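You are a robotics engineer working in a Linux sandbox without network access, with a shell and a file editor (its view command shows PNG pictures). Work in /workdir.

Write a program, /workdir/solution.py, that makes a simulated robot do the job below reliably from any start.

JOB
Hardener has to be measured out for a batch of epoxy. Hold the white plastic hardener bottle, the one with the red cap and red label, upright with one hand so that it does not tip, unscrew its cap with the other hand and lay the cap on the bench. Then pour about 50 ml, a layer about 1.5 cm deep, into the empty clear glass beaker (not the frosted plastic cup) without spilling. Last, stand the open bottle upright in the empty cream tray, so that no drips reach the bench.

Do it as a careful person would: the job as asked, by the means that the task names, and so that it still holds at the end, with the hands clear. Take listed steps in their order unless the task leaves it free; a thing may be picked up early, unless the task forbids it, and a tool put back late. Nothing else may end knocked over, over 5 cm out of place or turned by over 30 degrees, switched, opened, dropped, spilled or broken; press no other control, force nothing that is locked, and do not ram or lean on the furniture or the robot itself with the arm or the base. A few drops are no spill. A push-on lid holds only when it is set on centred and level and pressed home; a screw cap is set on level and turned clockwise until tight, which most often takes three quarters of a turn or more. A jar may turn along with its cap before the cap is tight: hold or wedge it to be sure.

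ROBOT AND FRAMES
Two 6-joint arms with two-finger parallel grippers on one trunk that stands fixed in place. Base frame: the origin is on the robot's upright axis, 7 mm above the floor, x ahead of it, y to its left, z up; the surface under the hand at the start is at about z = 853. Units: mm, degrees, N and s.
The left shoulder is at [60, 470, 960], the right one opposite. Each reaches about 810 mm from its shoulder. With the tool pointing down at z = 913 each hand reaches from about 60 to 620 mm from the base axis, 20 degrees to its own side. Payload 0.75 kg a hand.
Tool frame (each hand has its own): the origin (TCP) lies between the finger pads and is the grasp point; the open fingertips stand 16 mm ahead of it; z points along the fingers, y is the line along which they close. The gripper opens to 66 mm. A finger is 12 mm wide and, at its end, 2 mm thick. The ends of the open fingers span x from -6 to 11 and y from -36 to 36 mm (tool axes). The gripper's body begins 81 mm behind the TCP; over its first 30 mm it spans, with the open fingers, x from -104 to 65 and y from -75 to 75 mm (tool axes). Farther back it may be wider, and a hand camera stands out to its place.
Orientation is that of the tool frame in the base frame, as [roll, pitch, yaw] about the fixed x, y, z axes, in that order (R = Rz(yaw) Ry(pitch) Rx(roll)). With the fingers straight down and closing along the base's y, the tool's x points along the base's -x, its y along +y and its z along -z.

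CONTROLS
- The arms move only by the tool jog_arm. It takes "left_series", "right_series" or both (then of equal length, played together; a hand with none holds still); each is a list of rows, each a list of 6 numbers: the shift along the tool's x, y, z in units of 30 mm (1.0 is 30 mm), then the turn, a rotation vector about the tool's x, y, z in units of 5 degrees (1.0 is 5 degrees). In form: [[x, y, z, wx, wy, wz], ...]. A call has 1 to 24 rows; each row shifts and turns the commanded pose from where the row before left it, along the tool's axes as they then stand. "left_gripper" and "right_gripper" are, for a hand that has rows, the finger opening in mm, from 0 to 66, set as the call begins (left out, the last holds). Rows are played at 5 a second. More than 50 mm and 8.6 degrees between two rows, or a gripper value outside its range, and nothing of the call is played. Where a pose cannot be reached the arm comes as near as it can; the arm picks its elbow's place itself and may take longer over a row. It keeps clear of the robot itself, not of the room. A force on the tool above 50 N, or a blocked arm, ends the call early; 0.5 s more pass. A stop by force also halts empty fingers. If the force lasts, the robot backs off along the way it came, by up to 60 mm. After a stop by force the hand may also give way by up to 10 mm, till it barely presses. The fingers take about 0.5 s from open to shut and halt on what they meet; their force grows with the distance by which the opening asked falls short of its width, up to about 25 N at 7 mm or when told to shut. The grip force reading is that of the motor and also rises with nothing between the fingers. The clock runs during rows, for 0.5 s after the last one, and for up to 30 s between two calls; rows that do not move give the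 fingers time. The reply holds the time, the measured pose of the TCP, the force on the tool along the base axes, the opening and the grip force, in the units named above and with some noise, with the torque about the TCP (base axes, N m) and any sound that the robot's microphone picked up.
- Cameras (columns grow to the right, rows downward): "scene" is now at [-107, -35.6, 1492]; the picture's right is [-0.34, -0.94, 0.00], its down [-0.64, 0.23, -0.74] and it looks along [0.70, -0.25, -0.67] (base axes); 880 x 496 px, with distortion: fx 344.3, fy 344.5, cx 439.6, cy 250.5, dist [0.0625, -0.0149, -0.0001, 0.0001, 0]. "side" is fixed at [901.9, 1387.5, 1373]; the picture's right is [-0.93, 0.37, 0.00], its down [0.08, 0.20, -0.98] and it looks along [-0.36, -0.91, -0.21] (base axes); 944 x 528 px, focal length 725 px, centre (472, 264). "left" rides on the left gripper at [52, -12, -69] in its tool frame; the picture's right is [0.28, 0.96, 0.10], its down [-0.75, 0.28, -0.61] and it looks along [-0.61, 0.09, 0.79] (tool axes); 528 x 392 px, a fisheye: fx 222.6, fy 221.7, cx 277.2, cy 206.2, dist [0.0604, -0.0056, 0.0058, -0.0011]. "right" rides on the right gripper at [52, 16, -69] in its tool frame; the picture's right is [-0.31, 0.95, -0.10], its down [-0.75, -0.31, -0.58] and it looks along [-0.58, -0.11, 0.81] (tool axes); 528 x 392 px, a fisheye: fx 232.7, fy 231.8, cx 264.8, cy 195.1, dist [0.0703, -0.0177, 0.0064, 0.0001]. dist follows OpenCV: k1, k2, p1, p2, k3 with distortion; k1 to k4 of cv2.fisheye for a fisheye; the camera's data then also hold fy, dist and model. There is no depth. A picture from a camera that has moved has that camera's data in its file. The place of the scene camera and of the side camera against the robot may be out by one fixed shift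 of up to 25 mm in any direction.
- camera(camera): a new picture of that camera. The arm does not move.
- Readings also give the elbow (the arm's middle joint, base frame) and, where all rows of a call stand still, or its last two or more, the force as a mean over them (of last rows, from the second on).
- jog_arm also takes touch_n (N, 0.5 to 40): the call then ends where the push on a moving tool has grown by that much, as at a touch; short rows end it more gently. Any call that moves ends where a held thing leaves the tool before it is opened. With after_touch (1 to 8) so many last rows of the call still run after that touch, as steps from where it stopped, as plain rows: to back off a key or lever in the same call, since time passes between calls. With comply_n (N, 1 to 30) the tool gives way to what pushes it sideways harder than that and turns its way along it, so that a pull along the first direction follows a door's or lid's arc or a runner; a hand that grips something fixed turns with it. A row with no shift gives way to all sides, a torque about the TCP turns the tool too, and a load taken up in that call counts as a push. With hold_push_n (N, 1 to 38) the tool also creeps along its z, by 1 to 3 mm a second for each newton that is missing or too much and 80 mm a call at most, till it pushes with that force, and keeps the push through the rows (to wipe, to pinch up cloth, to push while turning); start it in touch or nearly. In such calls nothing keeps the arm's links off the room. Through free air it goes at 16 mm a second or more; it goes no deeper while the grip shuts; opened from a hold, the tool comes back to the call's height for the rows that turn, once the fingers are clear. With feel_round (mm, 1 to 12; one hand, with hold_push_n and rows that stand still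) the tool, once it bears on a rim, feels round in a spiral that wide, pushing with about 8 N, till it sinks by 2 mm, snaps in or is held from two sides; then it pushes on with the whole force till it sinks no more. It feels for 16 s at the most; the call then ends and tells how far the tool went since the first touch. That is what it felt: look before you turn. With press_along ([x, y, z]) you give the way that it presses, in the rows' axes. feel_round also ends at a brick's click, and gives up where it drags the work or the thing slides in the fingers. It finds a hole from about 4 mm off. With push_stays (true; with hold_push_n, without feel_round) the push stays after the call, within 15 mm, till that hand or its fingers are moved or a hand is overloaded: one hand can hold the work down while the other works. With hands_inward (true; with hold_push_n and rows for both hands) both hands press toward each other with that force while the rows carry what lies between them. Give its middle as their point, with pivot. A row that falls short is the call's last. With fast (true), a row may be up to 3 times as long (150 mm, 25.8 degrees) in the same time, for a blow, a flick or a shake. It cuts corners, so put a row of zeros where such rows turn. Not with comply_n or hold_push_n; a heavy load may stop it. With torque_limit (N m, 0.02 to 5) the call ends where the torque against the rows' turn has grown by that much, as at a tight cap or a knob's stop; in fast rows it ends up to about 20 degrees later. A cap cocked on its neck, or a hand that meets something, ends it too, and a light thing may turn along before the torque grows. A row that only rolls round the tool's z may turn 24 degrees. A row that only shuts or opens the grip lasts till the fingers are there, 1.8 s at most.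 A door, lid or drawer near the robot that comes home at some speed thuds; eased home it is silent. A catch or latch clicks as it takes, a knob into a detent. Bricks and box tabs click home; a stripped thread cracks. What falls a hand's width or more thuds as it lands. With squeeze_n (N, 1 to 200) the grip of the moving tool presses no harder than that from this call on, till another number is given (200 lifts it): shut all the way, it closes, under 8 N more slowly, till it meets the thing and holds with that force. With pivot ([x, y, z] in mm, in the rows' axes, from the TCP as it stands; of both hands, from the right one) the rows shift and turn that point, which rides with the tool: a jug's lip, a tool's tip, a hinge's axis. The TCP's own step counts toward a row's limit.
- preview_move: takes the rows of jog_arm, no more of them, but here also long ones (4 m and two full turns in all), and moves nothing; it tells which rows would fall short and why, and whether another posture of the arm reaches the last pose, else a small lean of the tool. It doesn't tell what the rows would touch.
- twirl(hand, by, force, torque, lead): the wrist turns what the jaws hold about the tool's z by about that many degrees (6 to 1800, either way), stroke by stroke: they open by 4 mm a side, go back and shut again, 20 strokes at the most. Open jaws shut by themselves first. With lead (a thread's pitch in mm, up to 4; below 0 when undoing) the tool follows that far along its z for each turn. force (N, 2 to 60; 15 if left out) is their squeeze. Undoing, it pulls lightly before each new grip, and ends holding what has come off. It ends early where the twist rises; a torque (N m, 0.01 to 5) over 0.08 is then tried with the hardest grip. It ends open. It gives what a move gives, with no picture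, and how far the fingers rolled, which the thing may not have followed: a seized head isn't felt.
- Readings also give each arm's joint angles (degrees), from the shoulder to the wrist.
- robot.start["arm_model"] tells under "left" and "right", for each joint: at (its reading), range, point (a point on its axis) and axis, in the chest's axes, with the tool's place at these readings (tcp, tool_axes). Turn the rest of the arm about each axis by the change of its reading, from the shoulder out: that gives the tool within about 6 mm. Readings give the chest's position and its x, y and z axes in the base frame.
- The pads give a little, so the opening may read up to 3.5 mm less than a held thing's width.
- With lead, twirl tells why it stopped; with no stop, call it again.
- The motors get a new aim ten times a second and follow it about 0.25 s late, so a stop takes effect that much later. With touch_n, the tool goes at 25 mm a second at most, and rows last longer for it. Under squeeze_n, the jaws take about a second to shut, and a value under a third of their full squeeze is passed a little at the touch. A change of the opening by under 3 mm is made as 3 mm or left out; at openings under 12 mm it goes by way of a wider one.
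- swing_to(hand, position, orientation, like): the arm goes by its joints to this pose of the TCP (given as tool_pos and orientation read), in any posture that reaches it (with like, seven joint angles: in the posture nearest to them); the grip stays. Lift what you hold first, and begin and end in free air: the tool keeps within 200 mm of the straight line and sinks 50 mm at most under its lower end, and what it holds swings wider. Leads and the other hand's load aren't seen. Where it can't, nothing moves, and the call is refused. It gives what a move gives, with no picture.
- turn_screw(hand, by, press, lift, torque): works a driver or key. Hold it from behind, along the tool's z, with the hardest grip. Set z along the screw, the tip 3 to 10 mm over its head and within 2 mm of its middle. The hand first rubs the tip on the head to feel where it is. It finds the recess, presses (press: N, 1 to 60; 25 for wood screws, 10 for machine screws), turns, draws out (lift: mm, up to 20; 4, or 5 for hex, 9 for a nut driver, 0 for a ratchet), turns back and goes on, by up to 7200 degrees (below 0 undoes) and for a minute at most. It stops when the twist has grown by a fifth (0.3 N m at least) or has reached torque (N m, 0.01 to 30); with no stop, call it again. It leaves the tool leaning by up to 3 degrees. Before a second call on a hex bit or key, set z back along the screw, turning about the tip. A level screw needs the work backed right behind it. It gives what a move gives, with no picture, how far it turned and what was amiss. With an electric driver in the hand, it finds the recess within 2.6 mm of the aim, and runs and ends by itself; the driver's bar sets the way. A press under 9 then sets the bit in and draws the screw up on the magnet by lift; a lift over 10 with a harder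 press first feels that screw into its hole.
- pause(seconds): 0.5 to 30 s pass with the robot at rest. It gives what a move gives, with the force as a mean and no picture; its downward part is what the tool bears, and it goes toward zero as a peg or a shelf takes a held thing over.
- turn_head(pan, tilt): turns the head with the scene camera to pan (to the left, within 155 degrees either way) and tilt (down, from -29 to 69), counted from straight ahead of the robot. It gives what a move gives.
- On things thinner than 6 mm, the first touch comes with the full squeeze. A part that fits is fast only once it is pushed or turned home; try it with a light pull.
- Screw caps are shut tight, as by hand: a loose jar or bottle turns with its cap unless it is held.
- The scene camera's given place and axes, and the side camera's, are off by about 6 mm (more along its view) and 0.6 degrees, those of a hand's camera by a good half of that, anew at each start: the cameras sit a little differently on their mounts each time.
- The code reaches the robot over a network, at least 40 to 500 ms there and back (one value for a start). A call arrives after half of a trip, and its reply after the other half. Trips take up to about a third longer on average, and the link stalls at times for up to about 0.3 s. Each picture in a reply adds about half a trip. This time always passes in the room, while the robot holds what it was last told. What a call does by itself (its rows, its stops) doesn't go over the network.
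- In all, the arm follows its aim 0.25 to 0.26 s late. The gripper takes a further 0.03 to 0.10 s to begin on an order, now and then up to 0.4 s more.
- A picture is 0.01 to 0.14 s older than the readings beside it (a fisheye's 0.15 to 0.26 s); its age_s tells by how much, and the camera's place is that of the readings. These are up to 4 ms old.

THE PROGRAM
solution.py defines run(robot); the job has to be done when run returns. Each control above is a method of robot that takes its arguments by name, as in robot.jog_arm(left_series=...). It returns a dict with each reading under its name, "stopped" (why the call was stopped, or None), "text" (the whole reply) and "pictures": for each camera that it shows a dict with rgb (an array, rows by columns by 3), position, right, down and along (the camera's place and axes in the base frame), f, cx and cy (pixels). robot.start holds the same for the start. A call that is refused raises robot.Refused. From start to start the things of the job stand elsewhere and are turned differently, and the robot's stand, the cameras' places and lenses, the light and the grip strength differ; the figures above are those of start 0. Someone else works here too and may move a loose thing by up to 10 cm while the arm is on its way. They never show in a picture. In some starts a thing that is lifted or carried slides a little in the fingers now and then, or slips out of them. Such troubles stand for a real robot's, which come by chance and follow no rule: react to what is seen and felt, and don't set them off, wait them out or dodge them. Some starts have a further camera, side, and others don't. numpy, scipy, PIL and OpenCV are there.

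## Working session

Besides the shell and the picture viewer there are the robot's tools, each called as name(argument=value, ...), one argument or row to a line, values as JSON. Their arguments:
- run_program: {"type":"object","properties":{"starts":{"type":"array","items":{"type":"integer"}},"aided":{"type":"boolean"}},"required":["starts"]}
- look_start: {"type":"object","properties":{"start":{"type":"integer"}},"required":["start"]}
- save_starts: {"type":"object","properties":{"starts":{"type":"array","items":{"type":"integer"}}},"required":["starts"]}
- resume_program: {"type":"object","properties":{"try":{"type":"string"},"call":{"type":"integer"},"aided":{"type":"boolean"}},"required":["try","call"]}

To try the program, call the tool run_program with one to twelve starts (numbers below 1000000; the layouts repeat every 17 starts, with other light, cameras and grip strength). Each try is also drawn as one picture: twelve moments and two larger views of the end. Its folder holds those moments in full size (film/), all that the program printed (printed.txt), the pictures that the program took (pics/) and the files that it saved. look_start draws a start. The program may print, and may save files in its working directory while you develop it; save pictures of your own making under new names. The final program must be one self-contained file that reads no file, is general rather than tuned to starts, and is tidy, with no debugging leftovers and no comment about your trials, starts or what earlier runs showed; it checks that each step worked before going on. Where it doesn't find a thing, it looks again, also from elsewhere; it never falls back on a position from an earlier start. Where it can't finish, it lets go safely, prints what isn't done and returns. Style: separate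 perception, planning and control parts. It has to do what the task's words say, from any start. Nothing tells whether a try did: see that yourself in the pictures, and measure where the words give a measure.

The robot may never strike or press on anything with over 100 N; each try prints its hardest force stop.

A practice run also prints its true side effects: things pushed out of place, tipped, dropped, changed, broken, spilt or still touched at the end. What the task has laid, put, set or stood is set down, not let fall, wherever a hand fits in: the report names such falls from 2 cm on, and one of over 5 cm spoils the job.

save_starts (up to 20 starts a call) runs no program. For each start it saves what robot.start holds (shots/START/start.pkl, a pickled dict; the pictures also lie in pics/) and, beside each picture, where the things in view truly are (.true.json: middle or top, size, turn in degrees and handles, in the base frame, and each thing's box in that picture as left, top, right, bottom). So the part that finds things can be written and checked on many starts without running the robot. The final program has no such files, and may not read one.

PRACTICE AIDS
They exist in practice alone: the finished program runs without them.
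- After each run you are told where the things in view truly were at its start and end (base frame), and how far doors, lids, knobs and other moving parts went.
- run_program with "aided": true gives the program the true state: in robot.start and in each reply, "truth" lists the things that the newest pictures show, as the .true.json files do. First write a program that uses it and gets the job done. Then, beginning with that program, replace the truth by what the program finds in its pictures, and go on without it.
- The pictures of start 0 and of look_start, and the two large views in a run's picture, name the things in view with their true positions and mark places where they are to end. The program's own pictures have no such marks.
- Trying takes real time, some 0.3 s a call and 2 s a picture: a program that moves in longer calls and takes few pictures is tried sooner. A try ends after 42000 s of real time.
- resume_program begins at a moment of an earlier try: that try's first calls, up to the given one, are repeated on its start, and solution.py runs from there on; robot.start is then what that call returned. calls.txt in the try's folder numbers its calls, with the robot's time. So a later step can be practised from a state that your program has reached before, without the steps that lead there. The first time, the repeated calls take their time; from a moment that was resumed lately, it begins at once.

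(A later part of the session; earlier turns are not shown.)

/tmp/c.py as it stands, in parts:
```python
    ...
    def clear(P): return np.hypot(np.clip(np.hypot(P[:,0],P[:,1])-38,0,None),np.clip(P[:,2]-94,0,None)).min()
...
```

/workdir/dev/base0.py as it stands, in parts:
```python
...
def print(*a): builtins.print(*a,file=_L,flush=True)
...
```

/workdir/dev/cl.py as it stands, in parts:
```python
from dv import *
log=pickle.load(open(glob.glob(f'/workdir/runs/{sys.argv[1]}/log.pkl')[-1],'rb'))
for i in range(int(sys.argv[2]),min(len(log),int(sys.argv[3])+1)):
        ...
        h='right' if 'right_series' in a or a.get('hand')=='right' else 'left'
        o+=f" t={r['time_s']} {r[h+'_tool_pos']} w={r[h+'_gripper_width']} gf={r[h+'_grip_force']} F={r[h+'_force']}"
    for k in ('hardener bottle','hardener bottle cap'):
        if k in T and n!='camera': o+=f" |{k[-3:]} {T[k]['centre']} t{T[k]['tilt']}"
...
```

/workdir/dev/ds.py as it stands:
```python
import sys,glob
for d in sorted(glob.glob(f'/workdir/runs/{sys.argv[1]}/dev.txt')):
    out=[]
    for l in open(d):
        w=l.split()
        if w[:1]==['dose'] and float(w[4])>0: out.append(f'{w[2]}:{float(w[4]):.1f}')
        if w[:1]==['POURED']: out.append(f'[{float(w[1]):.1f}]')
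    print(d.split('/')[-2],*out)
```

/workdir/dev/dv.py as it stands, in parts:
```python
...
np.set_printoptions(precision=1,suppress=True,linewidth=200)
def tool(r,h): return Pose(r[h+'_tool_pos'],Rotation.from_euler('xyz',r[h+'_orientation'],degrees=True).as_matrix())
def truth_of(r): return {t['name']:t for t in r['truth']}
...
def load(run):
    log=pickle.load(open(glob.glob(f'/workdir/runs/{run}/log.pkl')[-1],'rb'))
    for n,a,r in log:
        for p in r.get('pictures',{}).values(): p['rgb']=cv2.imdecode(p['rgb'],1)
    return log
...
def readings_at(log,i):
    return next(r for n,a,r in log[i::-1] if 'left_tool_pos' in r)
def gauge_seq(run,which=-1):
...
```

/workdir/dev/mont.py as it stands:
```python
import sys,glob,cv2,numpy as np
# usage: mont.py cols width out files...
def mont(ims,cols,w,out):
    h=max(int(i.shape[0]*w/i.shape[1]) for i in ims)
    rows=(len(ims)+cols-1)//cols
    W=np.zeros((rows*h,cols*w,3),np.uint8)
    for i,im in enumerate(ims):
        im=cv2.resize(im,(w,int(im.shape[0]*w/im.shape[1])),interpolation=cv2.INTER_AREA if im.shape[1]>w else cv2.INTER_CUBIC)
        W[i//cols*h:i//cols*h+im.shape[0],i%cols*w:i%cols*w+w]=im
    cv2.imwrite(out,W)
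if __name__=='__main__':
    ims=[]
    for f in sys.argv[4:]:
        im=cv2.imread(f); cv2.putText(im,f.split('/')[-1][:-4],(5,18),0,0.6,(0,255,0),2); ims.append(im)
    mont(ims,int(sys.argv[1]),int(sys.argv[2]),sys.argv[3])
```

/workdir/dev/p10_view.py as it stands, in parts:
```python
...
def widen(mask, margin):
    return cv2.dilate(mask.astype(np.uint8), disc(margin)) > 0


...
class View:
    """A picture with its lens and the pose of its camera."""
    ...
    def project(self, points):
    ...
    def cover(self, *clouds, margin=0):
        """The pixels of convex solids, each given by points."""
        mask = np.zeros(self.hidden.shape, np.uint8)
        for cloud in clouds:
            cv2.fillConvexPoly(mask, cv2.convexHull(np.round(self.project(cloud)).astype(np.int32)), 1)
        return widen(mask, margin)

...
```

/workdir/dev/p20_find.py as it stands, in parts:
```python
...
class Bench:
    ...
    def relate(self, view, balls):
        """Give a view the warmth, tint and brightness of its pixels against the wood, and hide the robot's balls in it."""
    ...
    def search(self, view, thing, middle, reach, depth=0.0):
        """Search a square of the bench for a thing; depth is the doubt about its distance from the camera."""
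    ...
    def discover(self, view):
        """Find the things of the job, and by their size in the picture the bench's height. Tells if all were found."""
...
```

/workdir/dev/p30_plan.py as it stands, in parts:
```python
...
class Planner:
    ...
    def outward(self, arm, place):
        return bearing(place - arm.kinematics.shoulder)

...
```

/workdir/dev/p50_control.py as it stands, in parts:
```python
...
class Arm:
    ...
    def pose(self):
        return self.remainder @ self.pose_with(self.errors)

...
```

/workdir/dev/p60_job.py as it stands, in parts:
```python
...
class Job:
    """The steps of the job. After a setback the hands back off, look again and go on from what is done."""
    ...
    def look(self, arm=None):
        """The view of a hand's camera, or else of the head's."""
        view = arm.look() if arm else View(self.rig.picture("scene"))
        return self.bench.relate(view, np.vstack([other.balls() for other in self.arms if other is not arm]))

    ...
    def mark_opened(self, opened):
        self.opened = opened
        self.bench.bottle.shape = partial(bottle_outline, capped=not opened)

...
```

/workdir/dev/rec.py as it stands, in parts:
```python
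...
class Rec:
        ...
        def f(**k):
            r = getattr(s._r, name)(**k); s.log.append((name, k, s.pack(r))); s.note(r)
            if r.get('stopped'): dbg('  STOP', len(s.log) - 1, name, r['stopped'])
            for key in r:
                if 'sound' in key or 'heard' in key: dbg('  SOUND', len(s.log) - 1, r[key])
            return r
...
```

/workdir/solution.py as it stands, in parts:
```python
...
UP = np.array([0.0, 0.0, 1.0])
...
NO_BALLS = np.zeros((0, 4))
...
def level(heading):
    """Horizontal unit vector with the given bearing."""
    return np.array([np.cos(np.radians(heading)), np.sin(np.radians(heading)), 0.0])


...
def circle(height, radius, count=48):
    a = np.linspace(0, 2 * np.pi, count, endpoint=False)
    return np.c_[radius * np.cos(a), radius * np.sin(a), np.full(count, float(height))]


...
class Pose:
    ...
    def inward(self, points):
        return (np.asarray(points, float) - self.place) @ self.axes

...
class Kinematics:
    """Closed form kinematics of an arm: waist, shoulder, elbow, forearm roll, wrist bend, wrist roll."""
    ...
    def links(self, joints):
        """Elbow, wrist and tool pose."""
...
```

View /workdir/runs/013_start53/film.png

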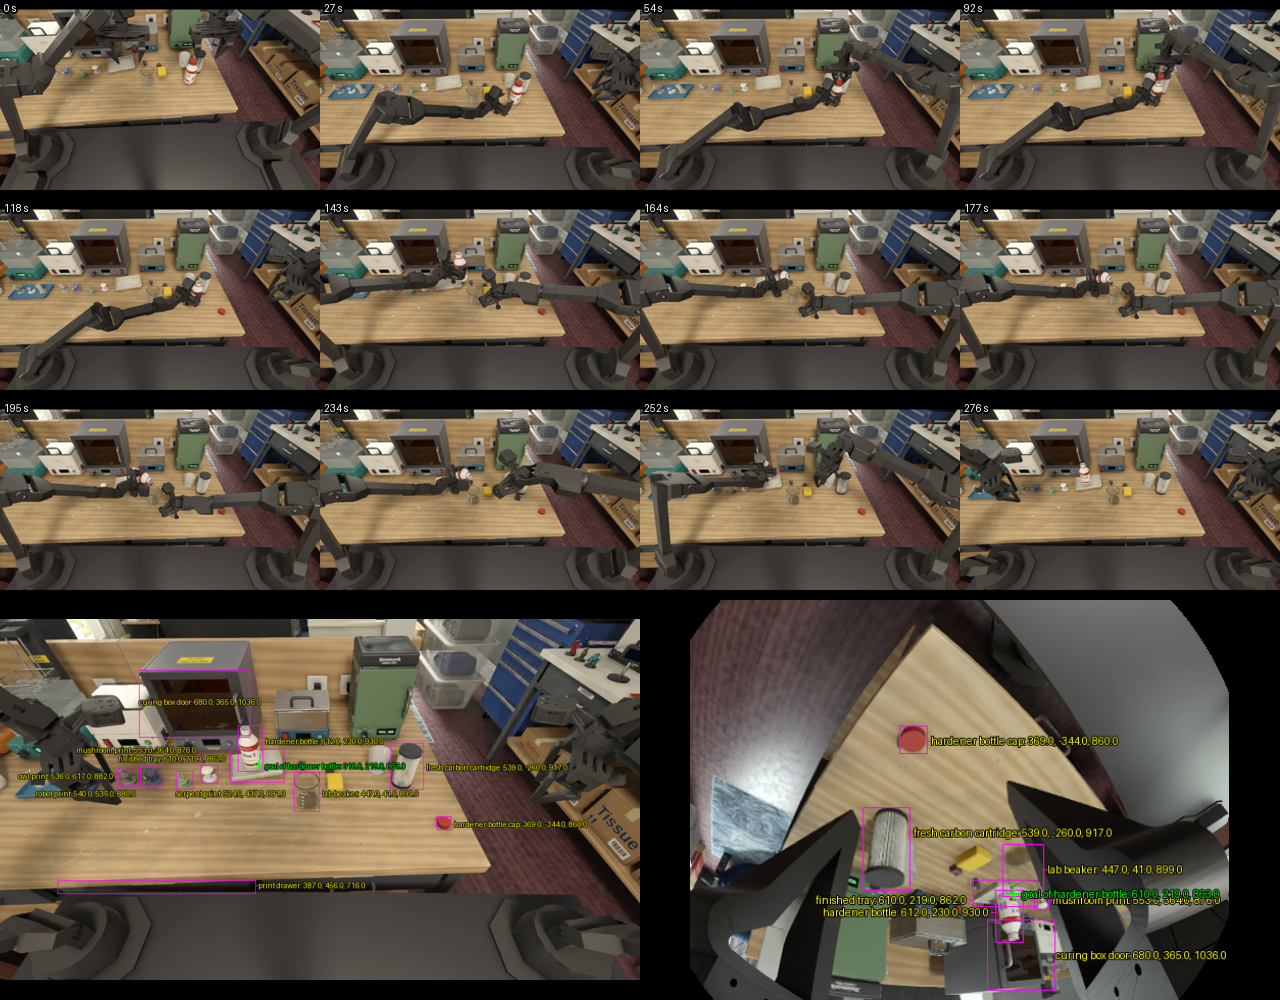

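```bash
cd /workdir/dev; cat > sag3.py <<'E'
from dv import *
np.set_printoptions(precision=2)
st=pickle.load(open('/workdir/shots/13/start.pkl','rb')); K={h:Kinematics(st,h) for h in ('left','right')}
R=[]; names=[]
for n,d in enumerate(sorted(glob.glob(f'/workdir/runs/{sys.argv[1]}/dev.txt'))):
  for m,h in enumerate(('left','right')):
    names.append(d.split('/')[-2][-2:]+h[0])
    for l in open(d):
        if l.startswith('SAG '+h+' 1'):
            a=np.array([float(x) for x in l.split()[2:]]); e,w,t=K[h].links(a[2:8]); o=level(a[2]); s=K[h].shoulder
            R.append(np.r_[a,(e-s)@o,(w-s)@o,(t.place-s)@o,2*n+m])
A=np.array(R); q,s,sense,travel,w=A[:,2:8],A[:,8:14],A[:,14:20],A[:,20:26],A[:,26]; r=A[:,30:33]; load=(w>50)&(w<58)
lever=r@[.6,.6,.4]/1050
im=np.full((900,1400,3),255,np.uint8)
for j,g,x0 in ((1,lever,0),(2,(r[:,2]-r[:,0])/500,700)):
    for y in range(-5,2): cv2.line(im,(x0,150-140*y),(x0+680,150-140*y),(200,200,200) if y else (0,0,0))
    for i in range(len(A)):
        if abs(travel[i,j])<1: continue
        c=((0,0,255) if sense[i,j]>0 else (255,0,0)) if not load[i] else ((0,160,255) if sense[i,j]>0 else (0,170,0))
        cv2.circle(im,(int(x0+680*g[i]),int(150-140*s[i,j])),3,c,-1)
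        if names[int(A[i,-1])]=='53l': cv2.circle(im,(int(x0+680*g[i]),int(150-140*s[i,j])),7,(0,0,0),1)
    for sg in (-1,1):
        ok=(travel[:,j]*sg>1); X=np.c_[np.ones(len(A)),g,load*(r[:,2]-(j==2)*r[:,0])/700][ok]; c=np.linalg.lstsq(X,s[ok,j],rcond=None)[0]; e=s[ok,j]-X@c
        print(j,sg,ok.sum(),c,s[ok,j].std().round(2),e.std().round(2),{names[int(k)]:float(e[A[ok,-1]==k].mean().round(2)) for k in np.unique(A[ok,-1]) if j==1 and k%2==0})
cv2.imwrite('/tmp/a.png',im)
E
python3 sag3.py '01[23]_*'
```

```text
1 -1 134 [-0.39 -3.83 -0.43] 0.72 0.29 {'46l': -0.14, '50l': 0.04, '51l': 0.31, '52l': -0.01, '53l': 0.14, '54l': 0.08, '55l': -0.08, '56l': -0.24, '57l': 0.08, '58l': -0.06, '59l': -0.14, '60l': 0.21, '61l': 0.15, '62l': -0.1, '63l': 0.06, '64l': -0.1}
1 1 224 [ 0.36 -1.04 -0.25] 0.24 0.19 {'46l': 0.02, '50l': 0.14, '51l': 0.01, '52l': -0.1, '53l': 0.27, '54l': -0.06, '55l': -0.05, '56l': -0.03, '57l': -0.17, '58l': -0.04, '59l': 0.04, '60l': 0.03, '61l': -0.1, '62l': 0.01, '63l': 0.05, '64l': 0.01}
2 -1 147 [-1.2   0.28  0.1 ] 0.31 0.31 {}
2 1 228 [ 0.09 -0.09  0.02] 0.24 0.24 {}
```

View /tmp/a.png

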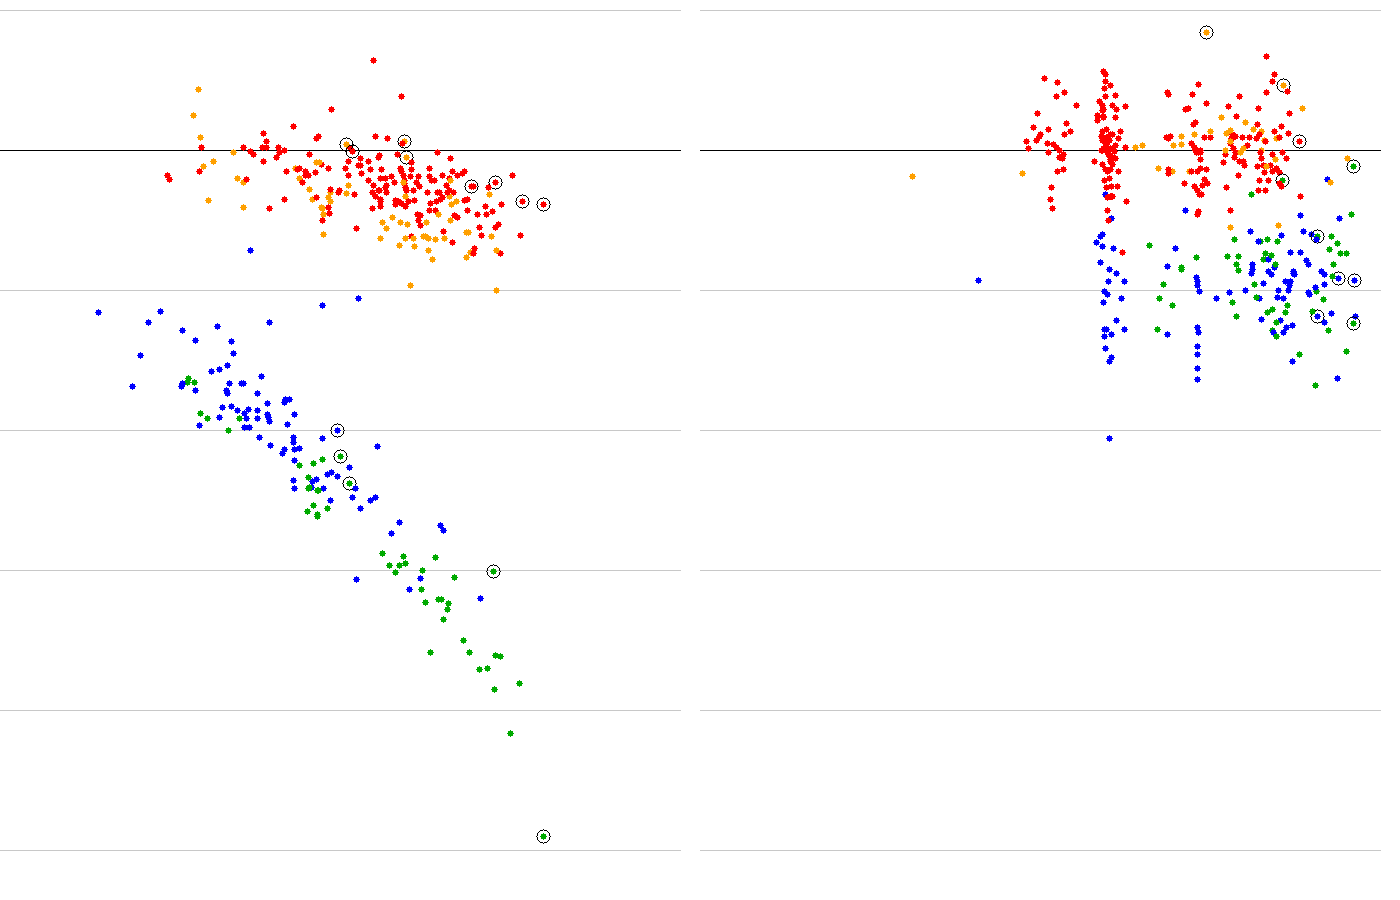

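```bash
cd /workdir/dev; cat > sl.py <<'E'
from dv import *
# true motion of a held thing against the tool reading, call by call
for d in sorted(glob.glob(f'/workdir/runs/{sys.argv[1]}/log.pkl')):
    log=pickle.load(open(d,'rb')); out=[]
    for h,name,lo,hi in (('right','hardener bottle cap',30,38),('left','hardener bottle',50,60)):
        last=None
        for i,(n,a,r) in enumerate(log):
            if n=='camera' or h+'_tool_pos' not in r: continue
            T={t['name']:t for t in r.get('truth') or []}
            if 'left the tool' in (r.get('stopped') or '') and h in r['stopped']: out.append(f'{h[0]}{i}:OUT')
            if not lo<r[h+'_gripper_width']<hi: last=None; continue
            if name not in T: continue
            t=tool(r,h); p=t.inward(T[name]['centre']); b=T.get('hardener bottle')
            closed=h=='right' and b and np.linalg.norm(np.subtract(b['centre'],T[name]['centre']))<75
            if last is not None and np.linalg.norm(p-last[0])>2.8+0.025*np.linalg.norm(t.place-last[1]): out.append(f"{'B' if closed else h[0]}{i}:{(p-last[0]).round(0)}/{np.linalg.norm(t.place-last[1]):.0f}".replace('. ',' ').replace('.]',']'))
            elif last is not None and closed and np.linalg.norm(t.place-last[1])>20: out.append(f'b{(p-last[0])[2]:.0f}')
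            last=p,t.place
    print(d.split('/')[-2],*out)
E
python3 sl.py '00[89]_*'; python3 sl.py '01[0123]_*'
```

```text
008_start19
008_start20
008_start21
008_start22
008_start23
008_start24
008_start25
008_start26
008_start27
008_start28
008_start29
008_start30
009_start31
009_start32
009_start33
009_start34
009_start35
010_start38 B44:[ 1 -3  0]/1 l91:[-6  4  0]/0 l157:[-0 -6 -1]/1 l164:[ 8 -8 -1]/3
010_start44 b-1 b0 B79:[-1 -4  0]/3 B87:[-1 -3  0]/1 B91:[-2 -4 -0]/0 B95:[-2 -3 -0]/0 B99:[-2 -3 -0]/0 l127:[ 6 -5  0]/3 l198:[ 0  5 -1]/1 l205:[-8  9  0]/2
011_start45 B52:[ 1  4 -0]/1 B56:[1 5 0]/2 B60:[-0  4  0]/2 B64:[ 1  5 -0]/1 B68:[ 1  4 -0]/0 B72:[-0  4  0]/0 l102:[12 -2 -0]/2 l106:[ 2 -4 -0]/1 l121:[-14   6   1]/1 l125:[-5 -6 -6]/142 l132:[ 8  2 -1]/0 l136:[ 3 -1 -1]/2 l347:[-4  4  0]/2 l352:[-11  -0   1]/3 l355:[6 8 5]/174
011_start46 b-1 b0 r124:OUT l124:OUT l124:[ 1  2 -9]/12
011_start47 B47:[-1 -8 -0]/1 B51:[-0 -9 -0]/1 B55:[ 0 -8  0]/2 B59:[ 0 -9  0]/0 B63:[-0 -8  0]/0 B67:[ 0 -9 -1]/2 l94:[12 -9 -0]/2 l98:[ 3 -5  0]/1 l113:[-14  12   1]/1 l117:[-11  -4  -5]/36 l124:[12 -2 -0]/1 l129:[ 4 -3 -1]/2 l207:[-4  7  0]/1 l212:[-16   4   2]/1 l215:[-8 -6 -8]/158
011_start48 B45:[-0  5 -0]/1 B49:[ 0  6 -0]/1 B53:[-0  5  0]/1 B57:[-0  7  0]/1 B61:[-0  6  0]/0 r65:[-0  6 -0]/3 l179:[-2 -3 -0]/4
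011_start49 b-0 b-0 B76:[-2  4  1]/1 B80:[-2  4 -0]/1 B84:[-1  4  1]/1 B88:[-1  3 -0]/1 B92:[-1  3 -0]/0 B96:[-1  3 -0]/0 l115:[ -6 -11  -4]/314 l122:[ 2  5 -0]/3 l219:[-3 -5 -0]/1
011_start50 B49:[ 2 -4 -0]/2 B53:[ 2 -4 -0]/1 B57:[ 2 -4  0]/0 B61:[ 1 -4  0]/1 B65:[ 2 -5 -1]/0 B69:[ 2 -5  0]/0 l96:[-8  1  1]/2 l100:[-2  2 -0]/2 l166:[ 1 -5  0]/1 l171:[10 -3 -1]/1 l174:[-9  6 -7]/268
011_start51 B42:[-1 -4 -0]/1 B46:[-2 -4 -0]/2 B50:[-2 -5 -0]/1 B54:[-2 -4 -1]/0 B58:[-2 -4 -1]/1 B62:[-2 -4 -0]/1 l80:OUT
011_start52 B45:[ 4 -6 -0]/2 B49:[ 3 -5 -0]/1 B53:[ 3 -5 -0]/1 B57:[ 5 -5  0]/1 B61:[ 4 -6  0]/0 B65:[ 4 -5 -0]/2 l91:[ 6 -5 -1]/3 l95:[ 2 -3 -0]/1 l110:[-6  7  0]/2 l114:[-9 -4 -6]/70 l121:[ 5  3 -1]/1 l145:[-7 -3  1]/2 l149:[6 4 4]/56 l156:[ 8 -2 -1]/2 l295:[-1  3  1]/2 l300:[-8  3  0]/2
012_start46 b-1 b0 l113:[7 7 5]/226 l124:[-6 -3  0]/2 l213:[ 9  2 -1]/0 l218:[ -8  -8 -12]/217
012_start50 B37:[ 2 -4  0]/1 B41:[ 2 -4  0]/1 B45:[ 2 -3  0]/0 B49:[ 2 -3 -0]/1 B53:[ 2 -4  0]/0 B57:[ 3 -4  0]/0 l106:[-6  4 -2]/69 l117:[-4  3 -0]/1 l203:[ 4 -6  1]/2
012_start51 B50:[ 3  4 -1]/1 B54:[2 5 0]/2 B58:[3 6 1]/1 B62:[ 3  6 -1]/0 B66:[ 3  5 -1]/0 B70:[ 2  5 -1]/0 l93:OUT l137:[-5  0  1]/1 l264:[ 6 -2 -1]/2
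012_start52 B46:[ 4 -5 -0]/1 B50:[ 4 -6  0]/2 B54:[ 4 -5  0]/2 B58:[ 4 -5 -0]/1 B62:[ 3 -5  0]/0 B66:[ 3 -4  0]/0 l103:[ 7  3 -0]/1 l123:[ 2 -2 -0]/1 l188:[-9 -0  0]/2 l193:[5 6 4]/155
013_start53 B40:[-3  3  1]/1 B44:[-2  4  0]/1 B48:[-2  3 -0]/1 B52:[-2  3  0]/1 B56:[-2  3  0]/0 B60:[-2  3 -0]/0 l99:[-9  5  1]/0 l109:[-2  3 -0]/3 l219:[ 11 -11   0]/1
013_start54 b-0 b-0 B78:[-2  1 -1]/1
013_start55 B41:[-1 -3 -0]/1 B45:[-0 -3 -0]/1 l86:[ 7 -3  7]/277 l97:[-14   1  -0]/0 l112:[-4  3 -0]/1 l207:[19 -8 -0]/2 l212:[ -8   4 -11]/155
013_start56 b0 b-1 B78:[ 8 -7  0]/1 B82:[ 9 -7 -0]/1 B86:[ 8 -7  0]/0 B90:[ 8 -6 -0]/0 B94:[ 8 -7 -0]/1 B98:[ 8 -6  0]/1 l134:[-3 -2  0]/0 l228:[ 7  2 -0]/4 l233:[-4 -8 -4]/153
013_start57 b1 b0 l126:[-1  4  1]/2 l209:[ 2 -6  0]/3
013_start58 B39:[ 1 -3  0]/1 B43:[ 1 -3  0]/1 B47:[ 1 -3 -1]/0 B55:[ 1 -3  0]/0 l93:[-4 -4 -0]/3 l201:[ 8  5 -0]/1 l206:[-6 -8 -6]/191
013_start59 B45:[-4 -7  0]/1 B49:[-5 -8  0]/1 B53:[-5 -7 -0]/1 B57:[-5 -8  0]/1 B61:[-4 -8 -0]/0 B65:[-4 -7 -0]/0
013_start60 b0 b-0 l131:[-3  4  0]/2 l238:[ 1 -6  0]/3
013_start61 r28:OUT b-0 r51:OUT b-0 r74:OUT B117:[-2 -4  0]/1 B121:[-1 -4  0]/1 B125:[-1 -4 -0]/1 B129:[-2 -3  0]/0 B133:[-1 -3  0]/0 B137:[-1 -3  0]/0 l28:OUT l51:OUT l74:OUT l171:[ 7 -5  0]/2 l181:[ 1 -3 -0]/3 l300:[-8 11  1]/5
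013_start62 B37:[1 5 0]/2 B41:[-0  5 -0]/1 B45:[ 1  4 -0]/1 B49:[ 1  4 -0]/1 B53:[ 1  4 -1]/0 B57:[0 4 0]/1 l80:[-8 -2 -8]/320 l91:[12 -1 -0]/3 l95:[ 4 -0  1]/46 l103:[ 3 -3 -0]/2 l181:[-17   7   1]/2
013_start63 b0 b-0 l124:[6 6 5]/229 l134:[-6 -1  0]/1 l233:[10 -2  0]/7 l238:[ -9  -7 -10]/209
013_start64 B45:[ 4  8 -0]/1 B49:[ 3  7 -0]/1 B53:[5 7 0]/1 B57:[4 6 0]/0 B61:[5 7 0]/1 B65:[4 7 0]/1 l101:[13  2 -1]/2 l111:[ 3 -2 -0]/2 l197:[-21   3   0]/1
```

```bash
cd /workdir/dev; cat rp.py; python3 - <<'E'
from dv import *
import dv
dv.dbg=lambda *a:None
for d in sorted(glob.glob('/workdir/runs/01[23]_*/log.pkl')):
    log=pickle.load(open(d,'rb')); o=[]
    for i,(n,a,r) in enumerate(log):
        if n=='swing_to' and a['hand']=='left' and abs(a['position'][1]-400)>30: o.append(f"{i} {np.round(np.array(r['left_joint angles'])[[0,1,3,4,5,6]]).astype(int)} dt {r['time_s']-readings_at(log,i-1)['time_s']:.1f} dq {abs(np.array(r['left_joint angles'])-a['like']).max():.0f}")
    print(d.split('/')[-2][-2:],*o)
E
```

```text
"""Replay a run with the code it ran with; dump the job's state at each call of the named methods."""
import sys,pickle,os,types,cv2,glob,numpy as np
run=sys.argv[1]; d=glob.glob(f'/workdir/runs/{run}')[-1]
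log=pickle.load(open(d+'/log.pkl','rb'))
src=open(d+'/solution.py' if os.path.exists(d+'/solution.py') else '/workdir/solution.py').read()
os.makedirs(d+'/replay',exist_ok=True); os.chdir(d+'/replay')
S=types.ModuleType('S'); sys.modules['S']=S; exec(compile(src,'S','exec'),S.__dict__)
def un(r): return dict(r,pictures={c:dict(p,rgb=cv2.imdecode(p['rgb'],1)) for c,p in r.get('pictures',{}).items()})
class R:
    start=un(log[0][2]); i=0
    class Refused(Exception): pass
    def __getattr__(s,n):
        def f(**k):
            s.i+=1; assert log[s.i][0]==n and k.get('camera')==log[s.i][1].get('camera'),(s.i,n,log[s.i][0]); return un(log[s.i][2])
        return f
S.Rec.pack=lambda s,r:None
for m in sys.argv[2:]:
    def wrap(f,m=m):
        def g(self,*a,**k): print(run,m,S.checkpoint(self),flush=True); return f(self,*a,**k)
        return g
    setattr(S.Job,m,wrap(getattr(S.Job,m)))
S.run(R())
46 39 [ 69   9  81 -11  52  17] dt 3.2 dq 1 41 [ 70  13 102  49 -22 -44] dt 3.4 dq 0
50 9 [ 70   9  82 -12  52  21] dt 17.2 dq 0 11 [ 71  14 101  52 -22 -46] dt 3.4 dq 0
51 9 [ 70  10  82 -13  49  20] dt 14.8 dq 0 11 [ 72  15 100  54 -25 -50] dt 2.9 dq 0 100 [ 70  13  78 -14  50  20] dt 3.5 dq 0 102 [ 71  17  97  61 -25 -57] dt 2.8 dq 1
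52 9 [ 64  22  63 -14  57  16] dt 17.0 dq 0 11 [ 65  24  86  62 -17 -62] dt 4.1 dq 0
53 9 [65 32 48 -8 60 13] dt 12.5 dq 0 11 [ 65  33  71  81 -17 -79] dt 3.2 dq 0
54 39 [ 69   9  82 -12  52  16] dt 3.2 dq 0 41 [ 69  13 100  55 -21 -54] dt 2.9 dq 1
55 9 [66 17 72 -8 55 20] dt 13.1 dq 0 11 [ 67  20  91  60 -17 -51] dt 3.0 dq 0
56 44 [ 65  24  60 -10  57  19] dt 3.2 dq 1 46 [ 65  26  82  68 -18 -63] dt 3.7 dq 0
57 39 [ 54  22  64  12  57 -22] dt 2.9 dq 0 41 [ 53  24  85 -67 -18  60] dt 3.5 dq 1
58 9 [60  5 89  2 45  5] dt 12.9 dq 0 11 [ 60  10 106   4 -17   1] dt 2.7 dq 1
59 9 [ 76  18  70 -12  54  20] dt 12.9 dq 1 11 [ 78  21  90  56 -20 -58] dt 3.0 dq 0
60 45 [ 74  17  72 -21  59  38] dt 2.6 dq 0 47 [ 75  20  89  79 -32 -68] dt 3.6 dq 0
61 80 [ 59  28  54  10  61 -22] dt 3.0 dq 0 86 [ 60  28  53  10  61 -22] dt 2.6 dq 0 88 [ 60  28  78 -76 -18  68] dt 3.1 dq 1
62 9 [ 67  20  67 -15  56  18] dt 13.2 dq 0 11 [ 68  20  89  60 -19 -58] dt 3.2 dq 0
63 49 [ 69  13  78 -11  50  21] dt 2.5 dq 1 51 [ 69  18  96  52 -22 -46] dt 3.0 dq 1
64 9 [ 61  19  64   9  62 -22] dt 14.3 dq 0 11 [ 64  21  88 -68 -16  61] dt 3.6 dq 1
```

```bash
cd /workdir/dev; python3 ds.py '013_*' | cut -c1-330; cat > g8.py <<'E'
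from dv import *
import dv
dv.dbg=lambda *a:None
ims=[]
for d in sorted(glob.glob(f'/workdir/runs/{sys.argv[1]}/log.pkl')):
    run=d.split('/')[-2]
    if not glob.glob(f'/workdir/runs/{run}/gauge*.pkl'): continue
    V,D,I=gauge_seq(run); v=V[-1]
    c=v.project(D['beaker']+28*UP); S=4
    im=cv2.getRectSubPix(v.rgb,(100,100),(float(c[0]),float(c[1]))); im=cv2.resize(im,None,fx=S,fy=S,interpolation=cv2.INTER_CUBIC)
    up=v.project(D['beaker']+38*UP)-c; a=np.degrees(np.arctan2(up[0],-up[1]))
    im=cv2.warpAffine(im,cv2.getRotationMatrix2D((200,200),a,1),(400,400),borderMode=cv2.BORDER_REFLECT)
    im=np.clip((im/np.median(im)-1)*170+125,0,255).astype(np.uint8)[...,::-1].copy()
    last=[l for l in open(f'/workdir/runs/{run}/dev.txt') if l.startswith('POURED')][-1].split()[1]
    cv2.putText(im,run[9:]+' '+last[:5],(4,18),0,0.6,(0,255,0),2); ims.append(im)
mont(ims,4,400,'/tmp/a.png')
E
python3 g8.py '013_*'
```

```text
013_start53 85.9:0.6 85.9:2.0 85.9:3.2 86.7:6.0 86.7:5.2 86.7:5.5 87.5:5.5 87.5:6.2 87.5:6.2 88.4:6.8 88.4:8.5 88.4:9.2 89.0:10.2 89.0:12.2 89.0:12.2 89.4:11.5 89.4:13.2 [13.0] 87.9:12.8 88.4:13.0 88.4:13.0 88.4:12.8 88.8:13.0 88.8:13.2 88.8:13.2 89.2:13.2 89.2:13.8 89.2:13.8 89.6:13.8 89.6:15.2 [15.2]
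013_start54 85.9:0.4 85.9:2.5 85.9:5.5 85.9:5.0 86.7:5.2 86.7:6.0 86.7:6.0 87.5:6.2 87.5:8.0 87.5:9.0 88.2:9.5 88.2:11.2 88.2:10.2 88.7:10.5 88.7:10.8 88.7:10.8 89.1:12.0 89.1:13.2 89.1:14.5 [13.2] 87.6:13.2 88.1:13.5 88.1:13.5 88.1:13.2 88.5:13.5 88.5:13.5 88.5:13.5 88.9:13.5 88.9:13.5 88.9:13.5 89.4:13.8 89.4:14.5 [15.0]
013_start55 85.9:0.5 85.9:1.5 85.9:1.5 86.7:3.2 86.7:4.2 86.7:4.5 87.5:4.5 87.5:6.0 87.5:6.5 88.4:6.8 88.4:8.5 88.4:9.0 89.0:9.5 89.0:11.5 89.0:11.8 89.5:11.0 89.5:13.0 89.5:12.2 89.9:12.2 89.9:12.2 89.9:12.2 90.3:13.5 90.3:14.8 [14.8]
013_start56 84.4:0.5 84.4:2.8 85.2:5.8 85.2:7.0 86.0:7.2 86.0:9.0 86.0:10.5 86.0:11.2 86.4:11.8 86.4:11.0 86.8:11.2 86.8:11.2 87.2:12.0 87.2:11.8 87.7:11.8 87.7:11.8 88.1:12.8 88.1:12.8 88.5:14.0 [14.2]
013_start57 85.9:0.9 85.9:3.5 86.7:6.0 86.7:6.0 87.5:6.8 87.5:7.5 88.3:8.0 88.3:9.8 88.3:10.8 88.8:12.8 88.8:13.8 88.8:14.2 [13.8]
013_start58 84.4:0.4 84.4:1.0 84.4:1.0 85.2:1.0 85.2:1.8 86.0:1.8 86.0:5.2 86.0:5.2 86.8:5.5 86.8:7.8 86.8:8.8 87.5:9.0 87.5:10.8 87.5:11.5 87.5:12.0 87.9:12.2 87.9:12.8 87.9:12.8 88.3:13.0 88.3:13.0 88.3:13.0 88.7:13.2 88.7:13.2 88.7:13.2 89.2:13.5 89.2:14.0 [14.2]
013_start59
013_start60 87.4:0.6 87.4:1.2 87.4:1.2 88.3:1.7 88.3:2.9 88.3:4.8 88.3:6.2 88.3:6.0 89.1:5.8 89.1:6.5 89.1:6.5 90.0:6.8 90.0:9.2 90.0:9.2 90.7:8.5 90.7:10.2 90.7:11.5 90.7:11.5 91.1:12.8 91.1:13.5 91.1:14.2 [14.0]
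013_start61 85.9:1.0 85.9:1.4 85.9:3.8 85.9:3.5 86.7:4.8 86.7:7.5 86.7:8.5 87.4:9.2 87.4:9.5 87.4:10.0 87.9:10.5 87.9:12.5 87.9:11.0 88.3:11.5 88.3:13.2 [13.0] 86.8:13.0 87.2:13.2 87.2:13.2 87.2:13.2 87.7:13.2 87.7:13.2 87.7:13.2 88.1:13.5 88.1:13.5 88.1:13.8 88.1:13.8 88.5:13.8 88.5:13.8 88.5:13.8 88.9:12.2 88.9:13.5 [13.8]
013_start62 84.4:0.3 84.4:0.5 85.2:1.1 85.2:3.5 86.0:4.2 86.0:6.2 86.0:7.5 86.8:8.5 86.8:9.2 87.4:9.5 87.4:10.0 87.9:10.2 87.9:10.8 88.3:11.0 88.3:12.8 88.3:13.8 [14.0]
013_start63 90.7:1.4 90.7:4.2 90.7:6.2 90.7:7.2 91.6:7.8 91.6:9.2 91.6:9.8 92.2:10.8 92.2:11.0 92.2:11.0 92.8:12.0 92.8:13.2 92.8:13.2 93.3:12.8 93.3:14.0 [13.5]
013_start64 87.4:0.5 87.4:2.1 88.3:2.1 88.3:5.0 88.3:4.5 89.1:6.0 89.1:8.0 89.1:7.8 89.9:8.2 89.9:9.0 90.6:9.8 90.6:12.5 90.6:12.0 91.1:12.0 91.1:12.0 91.6:12.5 91.6:15.2 [15.2]
```

View /tmp/a.png

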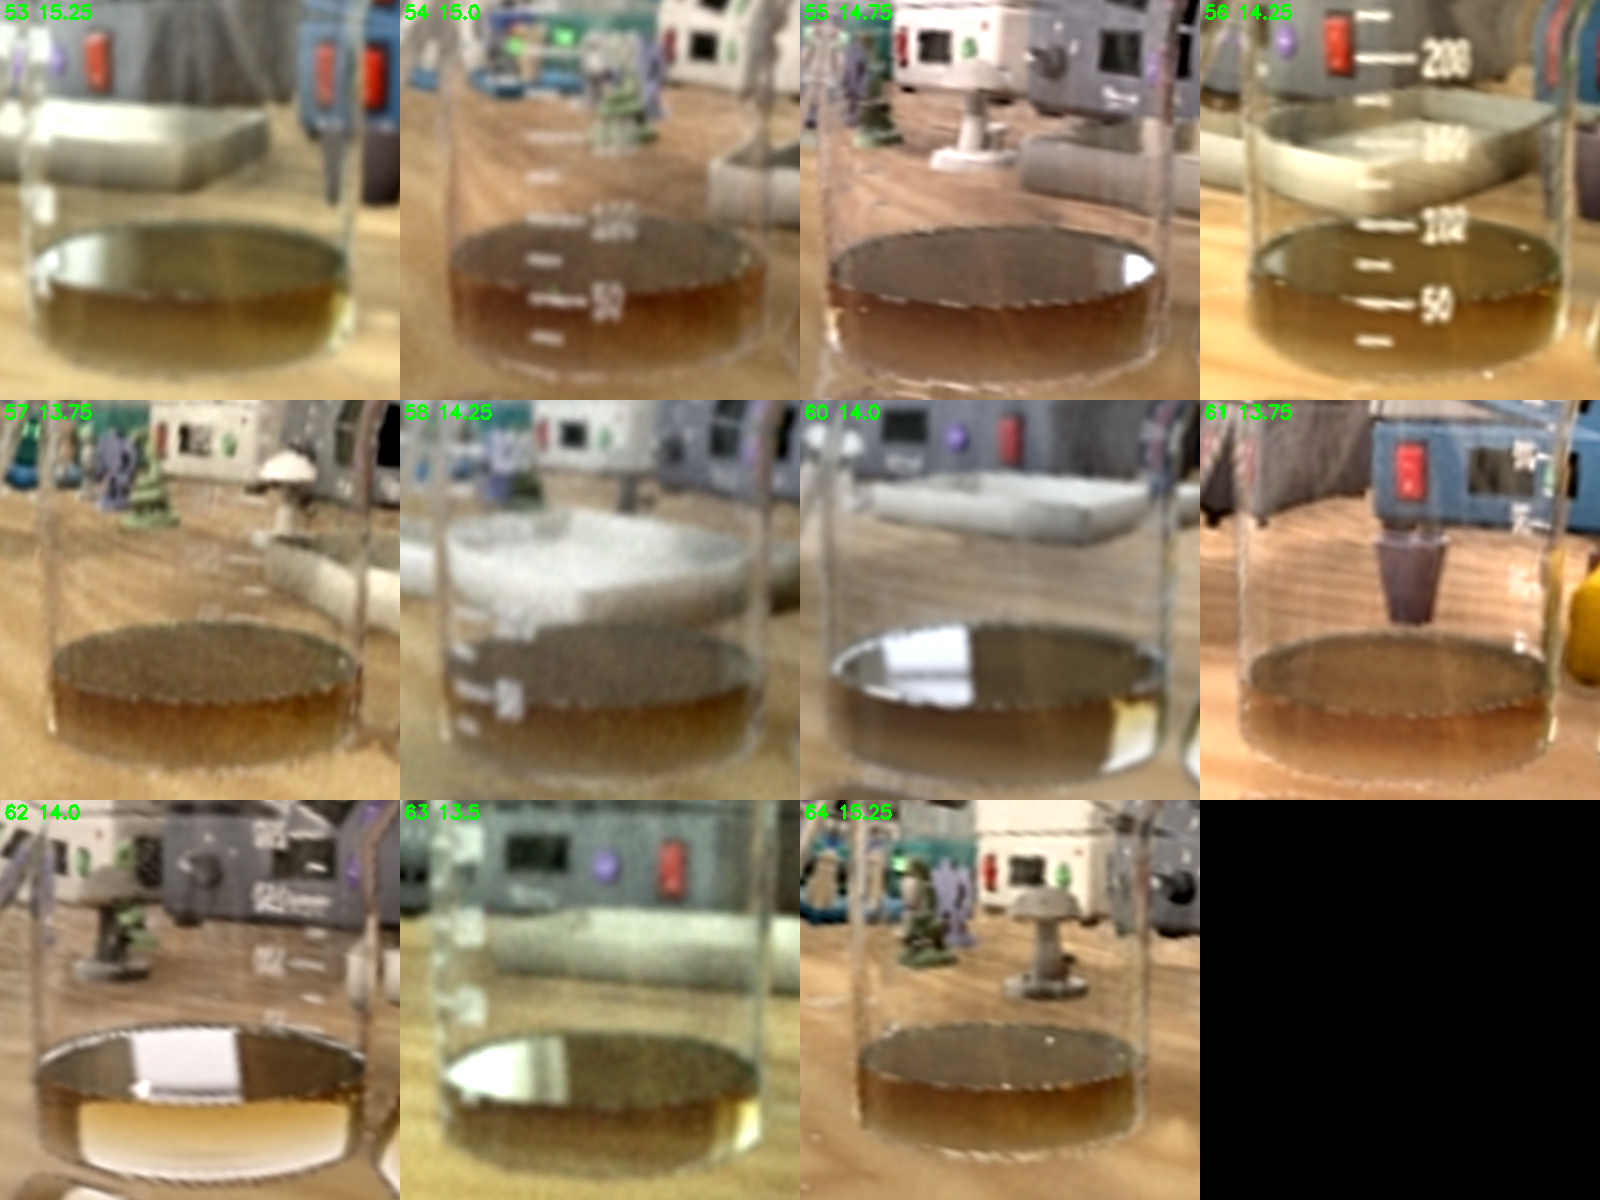

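```bash
cd /workdir/dev; mkdir -p old/c; cp p[0-9]*.py old/c/; cat > fp.py <<'E'
from dv import *
import dv
M=[]; dv.dbg=lambda *a: M.append(a)
for d in sorted(glob.glob(f'/workdir/runs/{sys.argv[1]}/log.pkl')):
    run=d.split('/')[-2]; log=pickle.load(open(d,'rb'))[:9]
    for n,a,r in log:
        for p in r.get('pictures',{}).values(): p['rgb']=cv2.imdecode(p['rgb'],1)
    i=[k for k,(n,a,r) in enumerate(log) if a.get('camera')=='scene'][0]
    class Rb: start=log[0][2]
    J=Job(Rb); B=J.bench; J.rig.readings=readings_at(log,i); J.rig.picture=lambda c: log[i][2]['pictures'][c]
    v=J.look(); ok=B.discover(v); o=[]
    for t in B.things:
        pic=dict(log[i][2]['pictures']['scene']); rgb=pic['rgb'].copy(); m=v.cover(t.pose.outward(t.solid),margin=6); rgb[m]=45; pic['rgb']=rgb
        w=B.relate(View(pic),NO_BALLS); w.hidden|=widen(m,3)
        for capped in (True,False) if t is B.bottle else (True,):
            J.mark_opened(not capped); M.clear(); f=B.search(w,t,t.pose.place,250)
            c=max(M[0][2],key=lambda c:c[0]); o.append(f'{t.name} true {t.usual_support:.2f} false {c[0]}{"!!" if f else ""}')
    M.clear(); f=B.search(v,B.cap,B.bottle.pose.place,350); c=max(M[0][2],key=lambda c:c[0]); o.append(f'cap false {c[0]}{"!!"+str(f.pose.place-B.bottle.pose.place) if f else ""}')
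    print(run,*o,sep=' | ',flush=True)
E
(python3 fp.py '013_*' > /tmp/fp1.txt &) ; python3 fp.py '008_*' ; sleep 5; cat /tmp/fp1.txt
```

```text
008_start19 | bottle true 0.75 false 0.21 | bottle true 0.75 false 0.2 | beaker true 0.64 false 0.37 | tray true 0.89 false 0.41 | cap false 0.43
008_start20 | bottle true 0.63 false 0.33 | bottle true 0.63 false 0.35 | beaker true 0.66 false 0.26 | tray true 0.86 false 0.27 | cap false 0.52
008_start21 | bottle true 0.76 false 0.36 | bottle true 0.76 false 0.38 | beaker true 0.66 false 0.26 | tray true 0.86 false 0.46 | cap false 0.42
008_start22 | bottle true 0.75 false 0.3 | bottle true 0.75 false 0.35 | beaker true 0.50 false 0.28 | tray true 0.88 false 0.6 | cap false 0.48
008_start23 | bottle true 0.72 false 0.3 | bottle true 0.72 false 0.35 | beaker true 0.66 false 0.26 | tray true 0.84 false 0.48 | cap false 0.45
008_start24 | bottle true 0.76 false 0.31 | bottle true 0.76 false 0.34 | beaker true 0.59 false 0.24 | tray true 0.89 false 0.19 | cap false 0.44
008_start25 | bottle true 0.73 false 0.31 | bottle true 0.73 false 0.35 | beaker true 0.56 false 0.22 | tray true 0.89 false 0.4 | cap false 0.44
008_start26 | bottle true 0.65 false 0.25 | bottle true 0.65 false 0.24 | beaker true 0.74 false 0.27 | tray true 0.95 false 0.43 | cap false 0.42
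008_start27 | bottle true 0.74 false 0.28 | bottle true 0.74 false 0.26 | beaker true 0.62 false 0.31 | tray true 0.93 false 0.18 | cap false 0.4
008_start28 | bottle true 0.74 false 0.22 | bottle true 0.74 false 0.22 | beaker true 0.68 false 0.27 | tray true 0.83 false 0.45 | cap false 0.4
008_start29 | bottle true 0.64 false 0.22 | bottle true 0.64 false 0.2 | beaker true 0.65 false 0.25 | tray true 0.93 false 0.17 | cap false 0.43
008_start30 | bottle true 0.76 false 0.34 | bottle true 0.76 false 0.37 | beaker true 0.57 false 0.28 | tray true 0.84 false 0.31 | cap false 0.42
013_start53 | bottle true 0.78 false 0.18 | bottle true 0.78 false 0.23 | beaker true 0.68 false 0.32 | tray true 0.91 false 0.44 | cap false 0.44
013_start54 | bottle true 0.65 false 0.34 | bottle true 0.65 false 0.38 | beaker true 0.69 false 0.24 | tray true 0.86 false 0.24 | cap false 0.38
013_start55 | bottle true 0.77 false 0.32 | bottle true 0.77 false 0.38 | beaker true 0.69 false 0.3 | tray true 0.87 false 0.39 | cap false 0.4
013_start56 | bottle true 0.75 false 0.3 | bottle true 0.75 false 0.37 | beaker true 0.59 false 0.24 | tray true 0.81 false 0.53 | cap false 0.42
013_start57 | bottle true 0.69 false 0.28 | bottle true 0.69 false 0.34 | beaker true 0.58 false 0.28 | tray true 0.91 false 0.51 | cap false 0.43
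013_start58 | bottle true 0.77 false 0.32 | bottle true 0.77 false 0.35 | beaker true 0.66 false 0.24 | tray true 0.89 false 0.26 | cap false 0.39
013_start59 | bottle true 0.77 false 0.34 | bottle true 0.77 false 0.38 | beaker true 0.57 false 0.21 | tray true 0.92 false 0.5 | cap false 0.41
013_start60 | bottle true 0.68 false 0.23 | bottle true 0.68 false 0.22 | beaker true 0.74 false 0.23 | tray true 0.96 false 0.39 | cap false 0.42
013_start61 | bottle true 0.68 false 0.25 | bottle true 0.68 false 0.24 | beaker true 0.54 false 0.31 | tray true 0.93 false 0.2 | cap false 0.41
013_start62 | bottle true 0.78 false 0.25 | bottle true 0.78 false 0.2 | beaker true 0.64 false 0.28 | tray true 0.93 false 0.42 | cap false 0.4
013_start63 | bottle true 0.61 false 0.28 | bottle true 0.61 false 0.25 | beaker true 0.68 false 0.27 | tray true 0.96 false 0.21 | cap false 0.44
013_start64 | bottle true 0.78 false 0.33 | bottle true 0.78 false 0.38 | beaker true 0.58 false 0.29 | tray true 0.86 false 0.32 | cap false 0.41
```

```bash
cd /workdir/dev; for t in cap beaker tray bottle; do echo -n "$t: "; cat ../runs/013_*/dev.txt | grep "  track $t" | awk '{print $3}' | sort -n | awk '{a[NR]=$1} END{print NR, a[1],a[2],a[3],a[int(NR*.05)],a[int(NR*.25)],a[int(NR*.5)],a[NR]}'; done; cat ../runs/013_*/dev.txt | grep "track doubt" | awk '{print $3}' | sort | uniq -c; grep "track doubt beaker" ../runs/013_*/dev.txt | awk -F'[/ ]+' '{print $3,$8}' | sort | uniq -c | awk '{printf "%s:%s(%s) ", substr($2,10),$3,$1}'; echo; grep "learn" ../runs/013_*/dev.txt | awk '$4<0.36' | cut -c9-150
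```

```text
cap: 194 0.75 0.75 0.76 0.78 0.83 0.86 0.96
beaker: 329 0.34 0.37 0.38 0.52 0.58 0.63 0.82
tray: 288 0.67 0.67 0.71 0.77 0.82 0.87 0.97
bottle: 127 0.49 0.5 0.51 0.53 0.6 0.65 0.81
     17 beaker
     40 bottle
     65 cap
     53 tray
53:0.42(1) 54:0.54(1) 56:0.37(1) 57:0.47(1) 58:0.83(1) 58:0.84(1) 58:0.86(2) 59:0.07(1) 60:0.83(1) 61:0.34(1) 61:0.38(1) 61:0.4(1) 61:0.45(1) 62:0.0(1) 62:0.51(1) 63:0.0(1) 
013_start53/dev.txt:  learn right 0.28 moved [-0.9 -0.4 -0.7] [-0.4 -0.4 -0.2] chi 1.8
013_start59/dev.txt:  learn left 0.21 moved [-1.  -7.4 -6.7] [ 1.4 -1.2  1.7] chi 1.5
```

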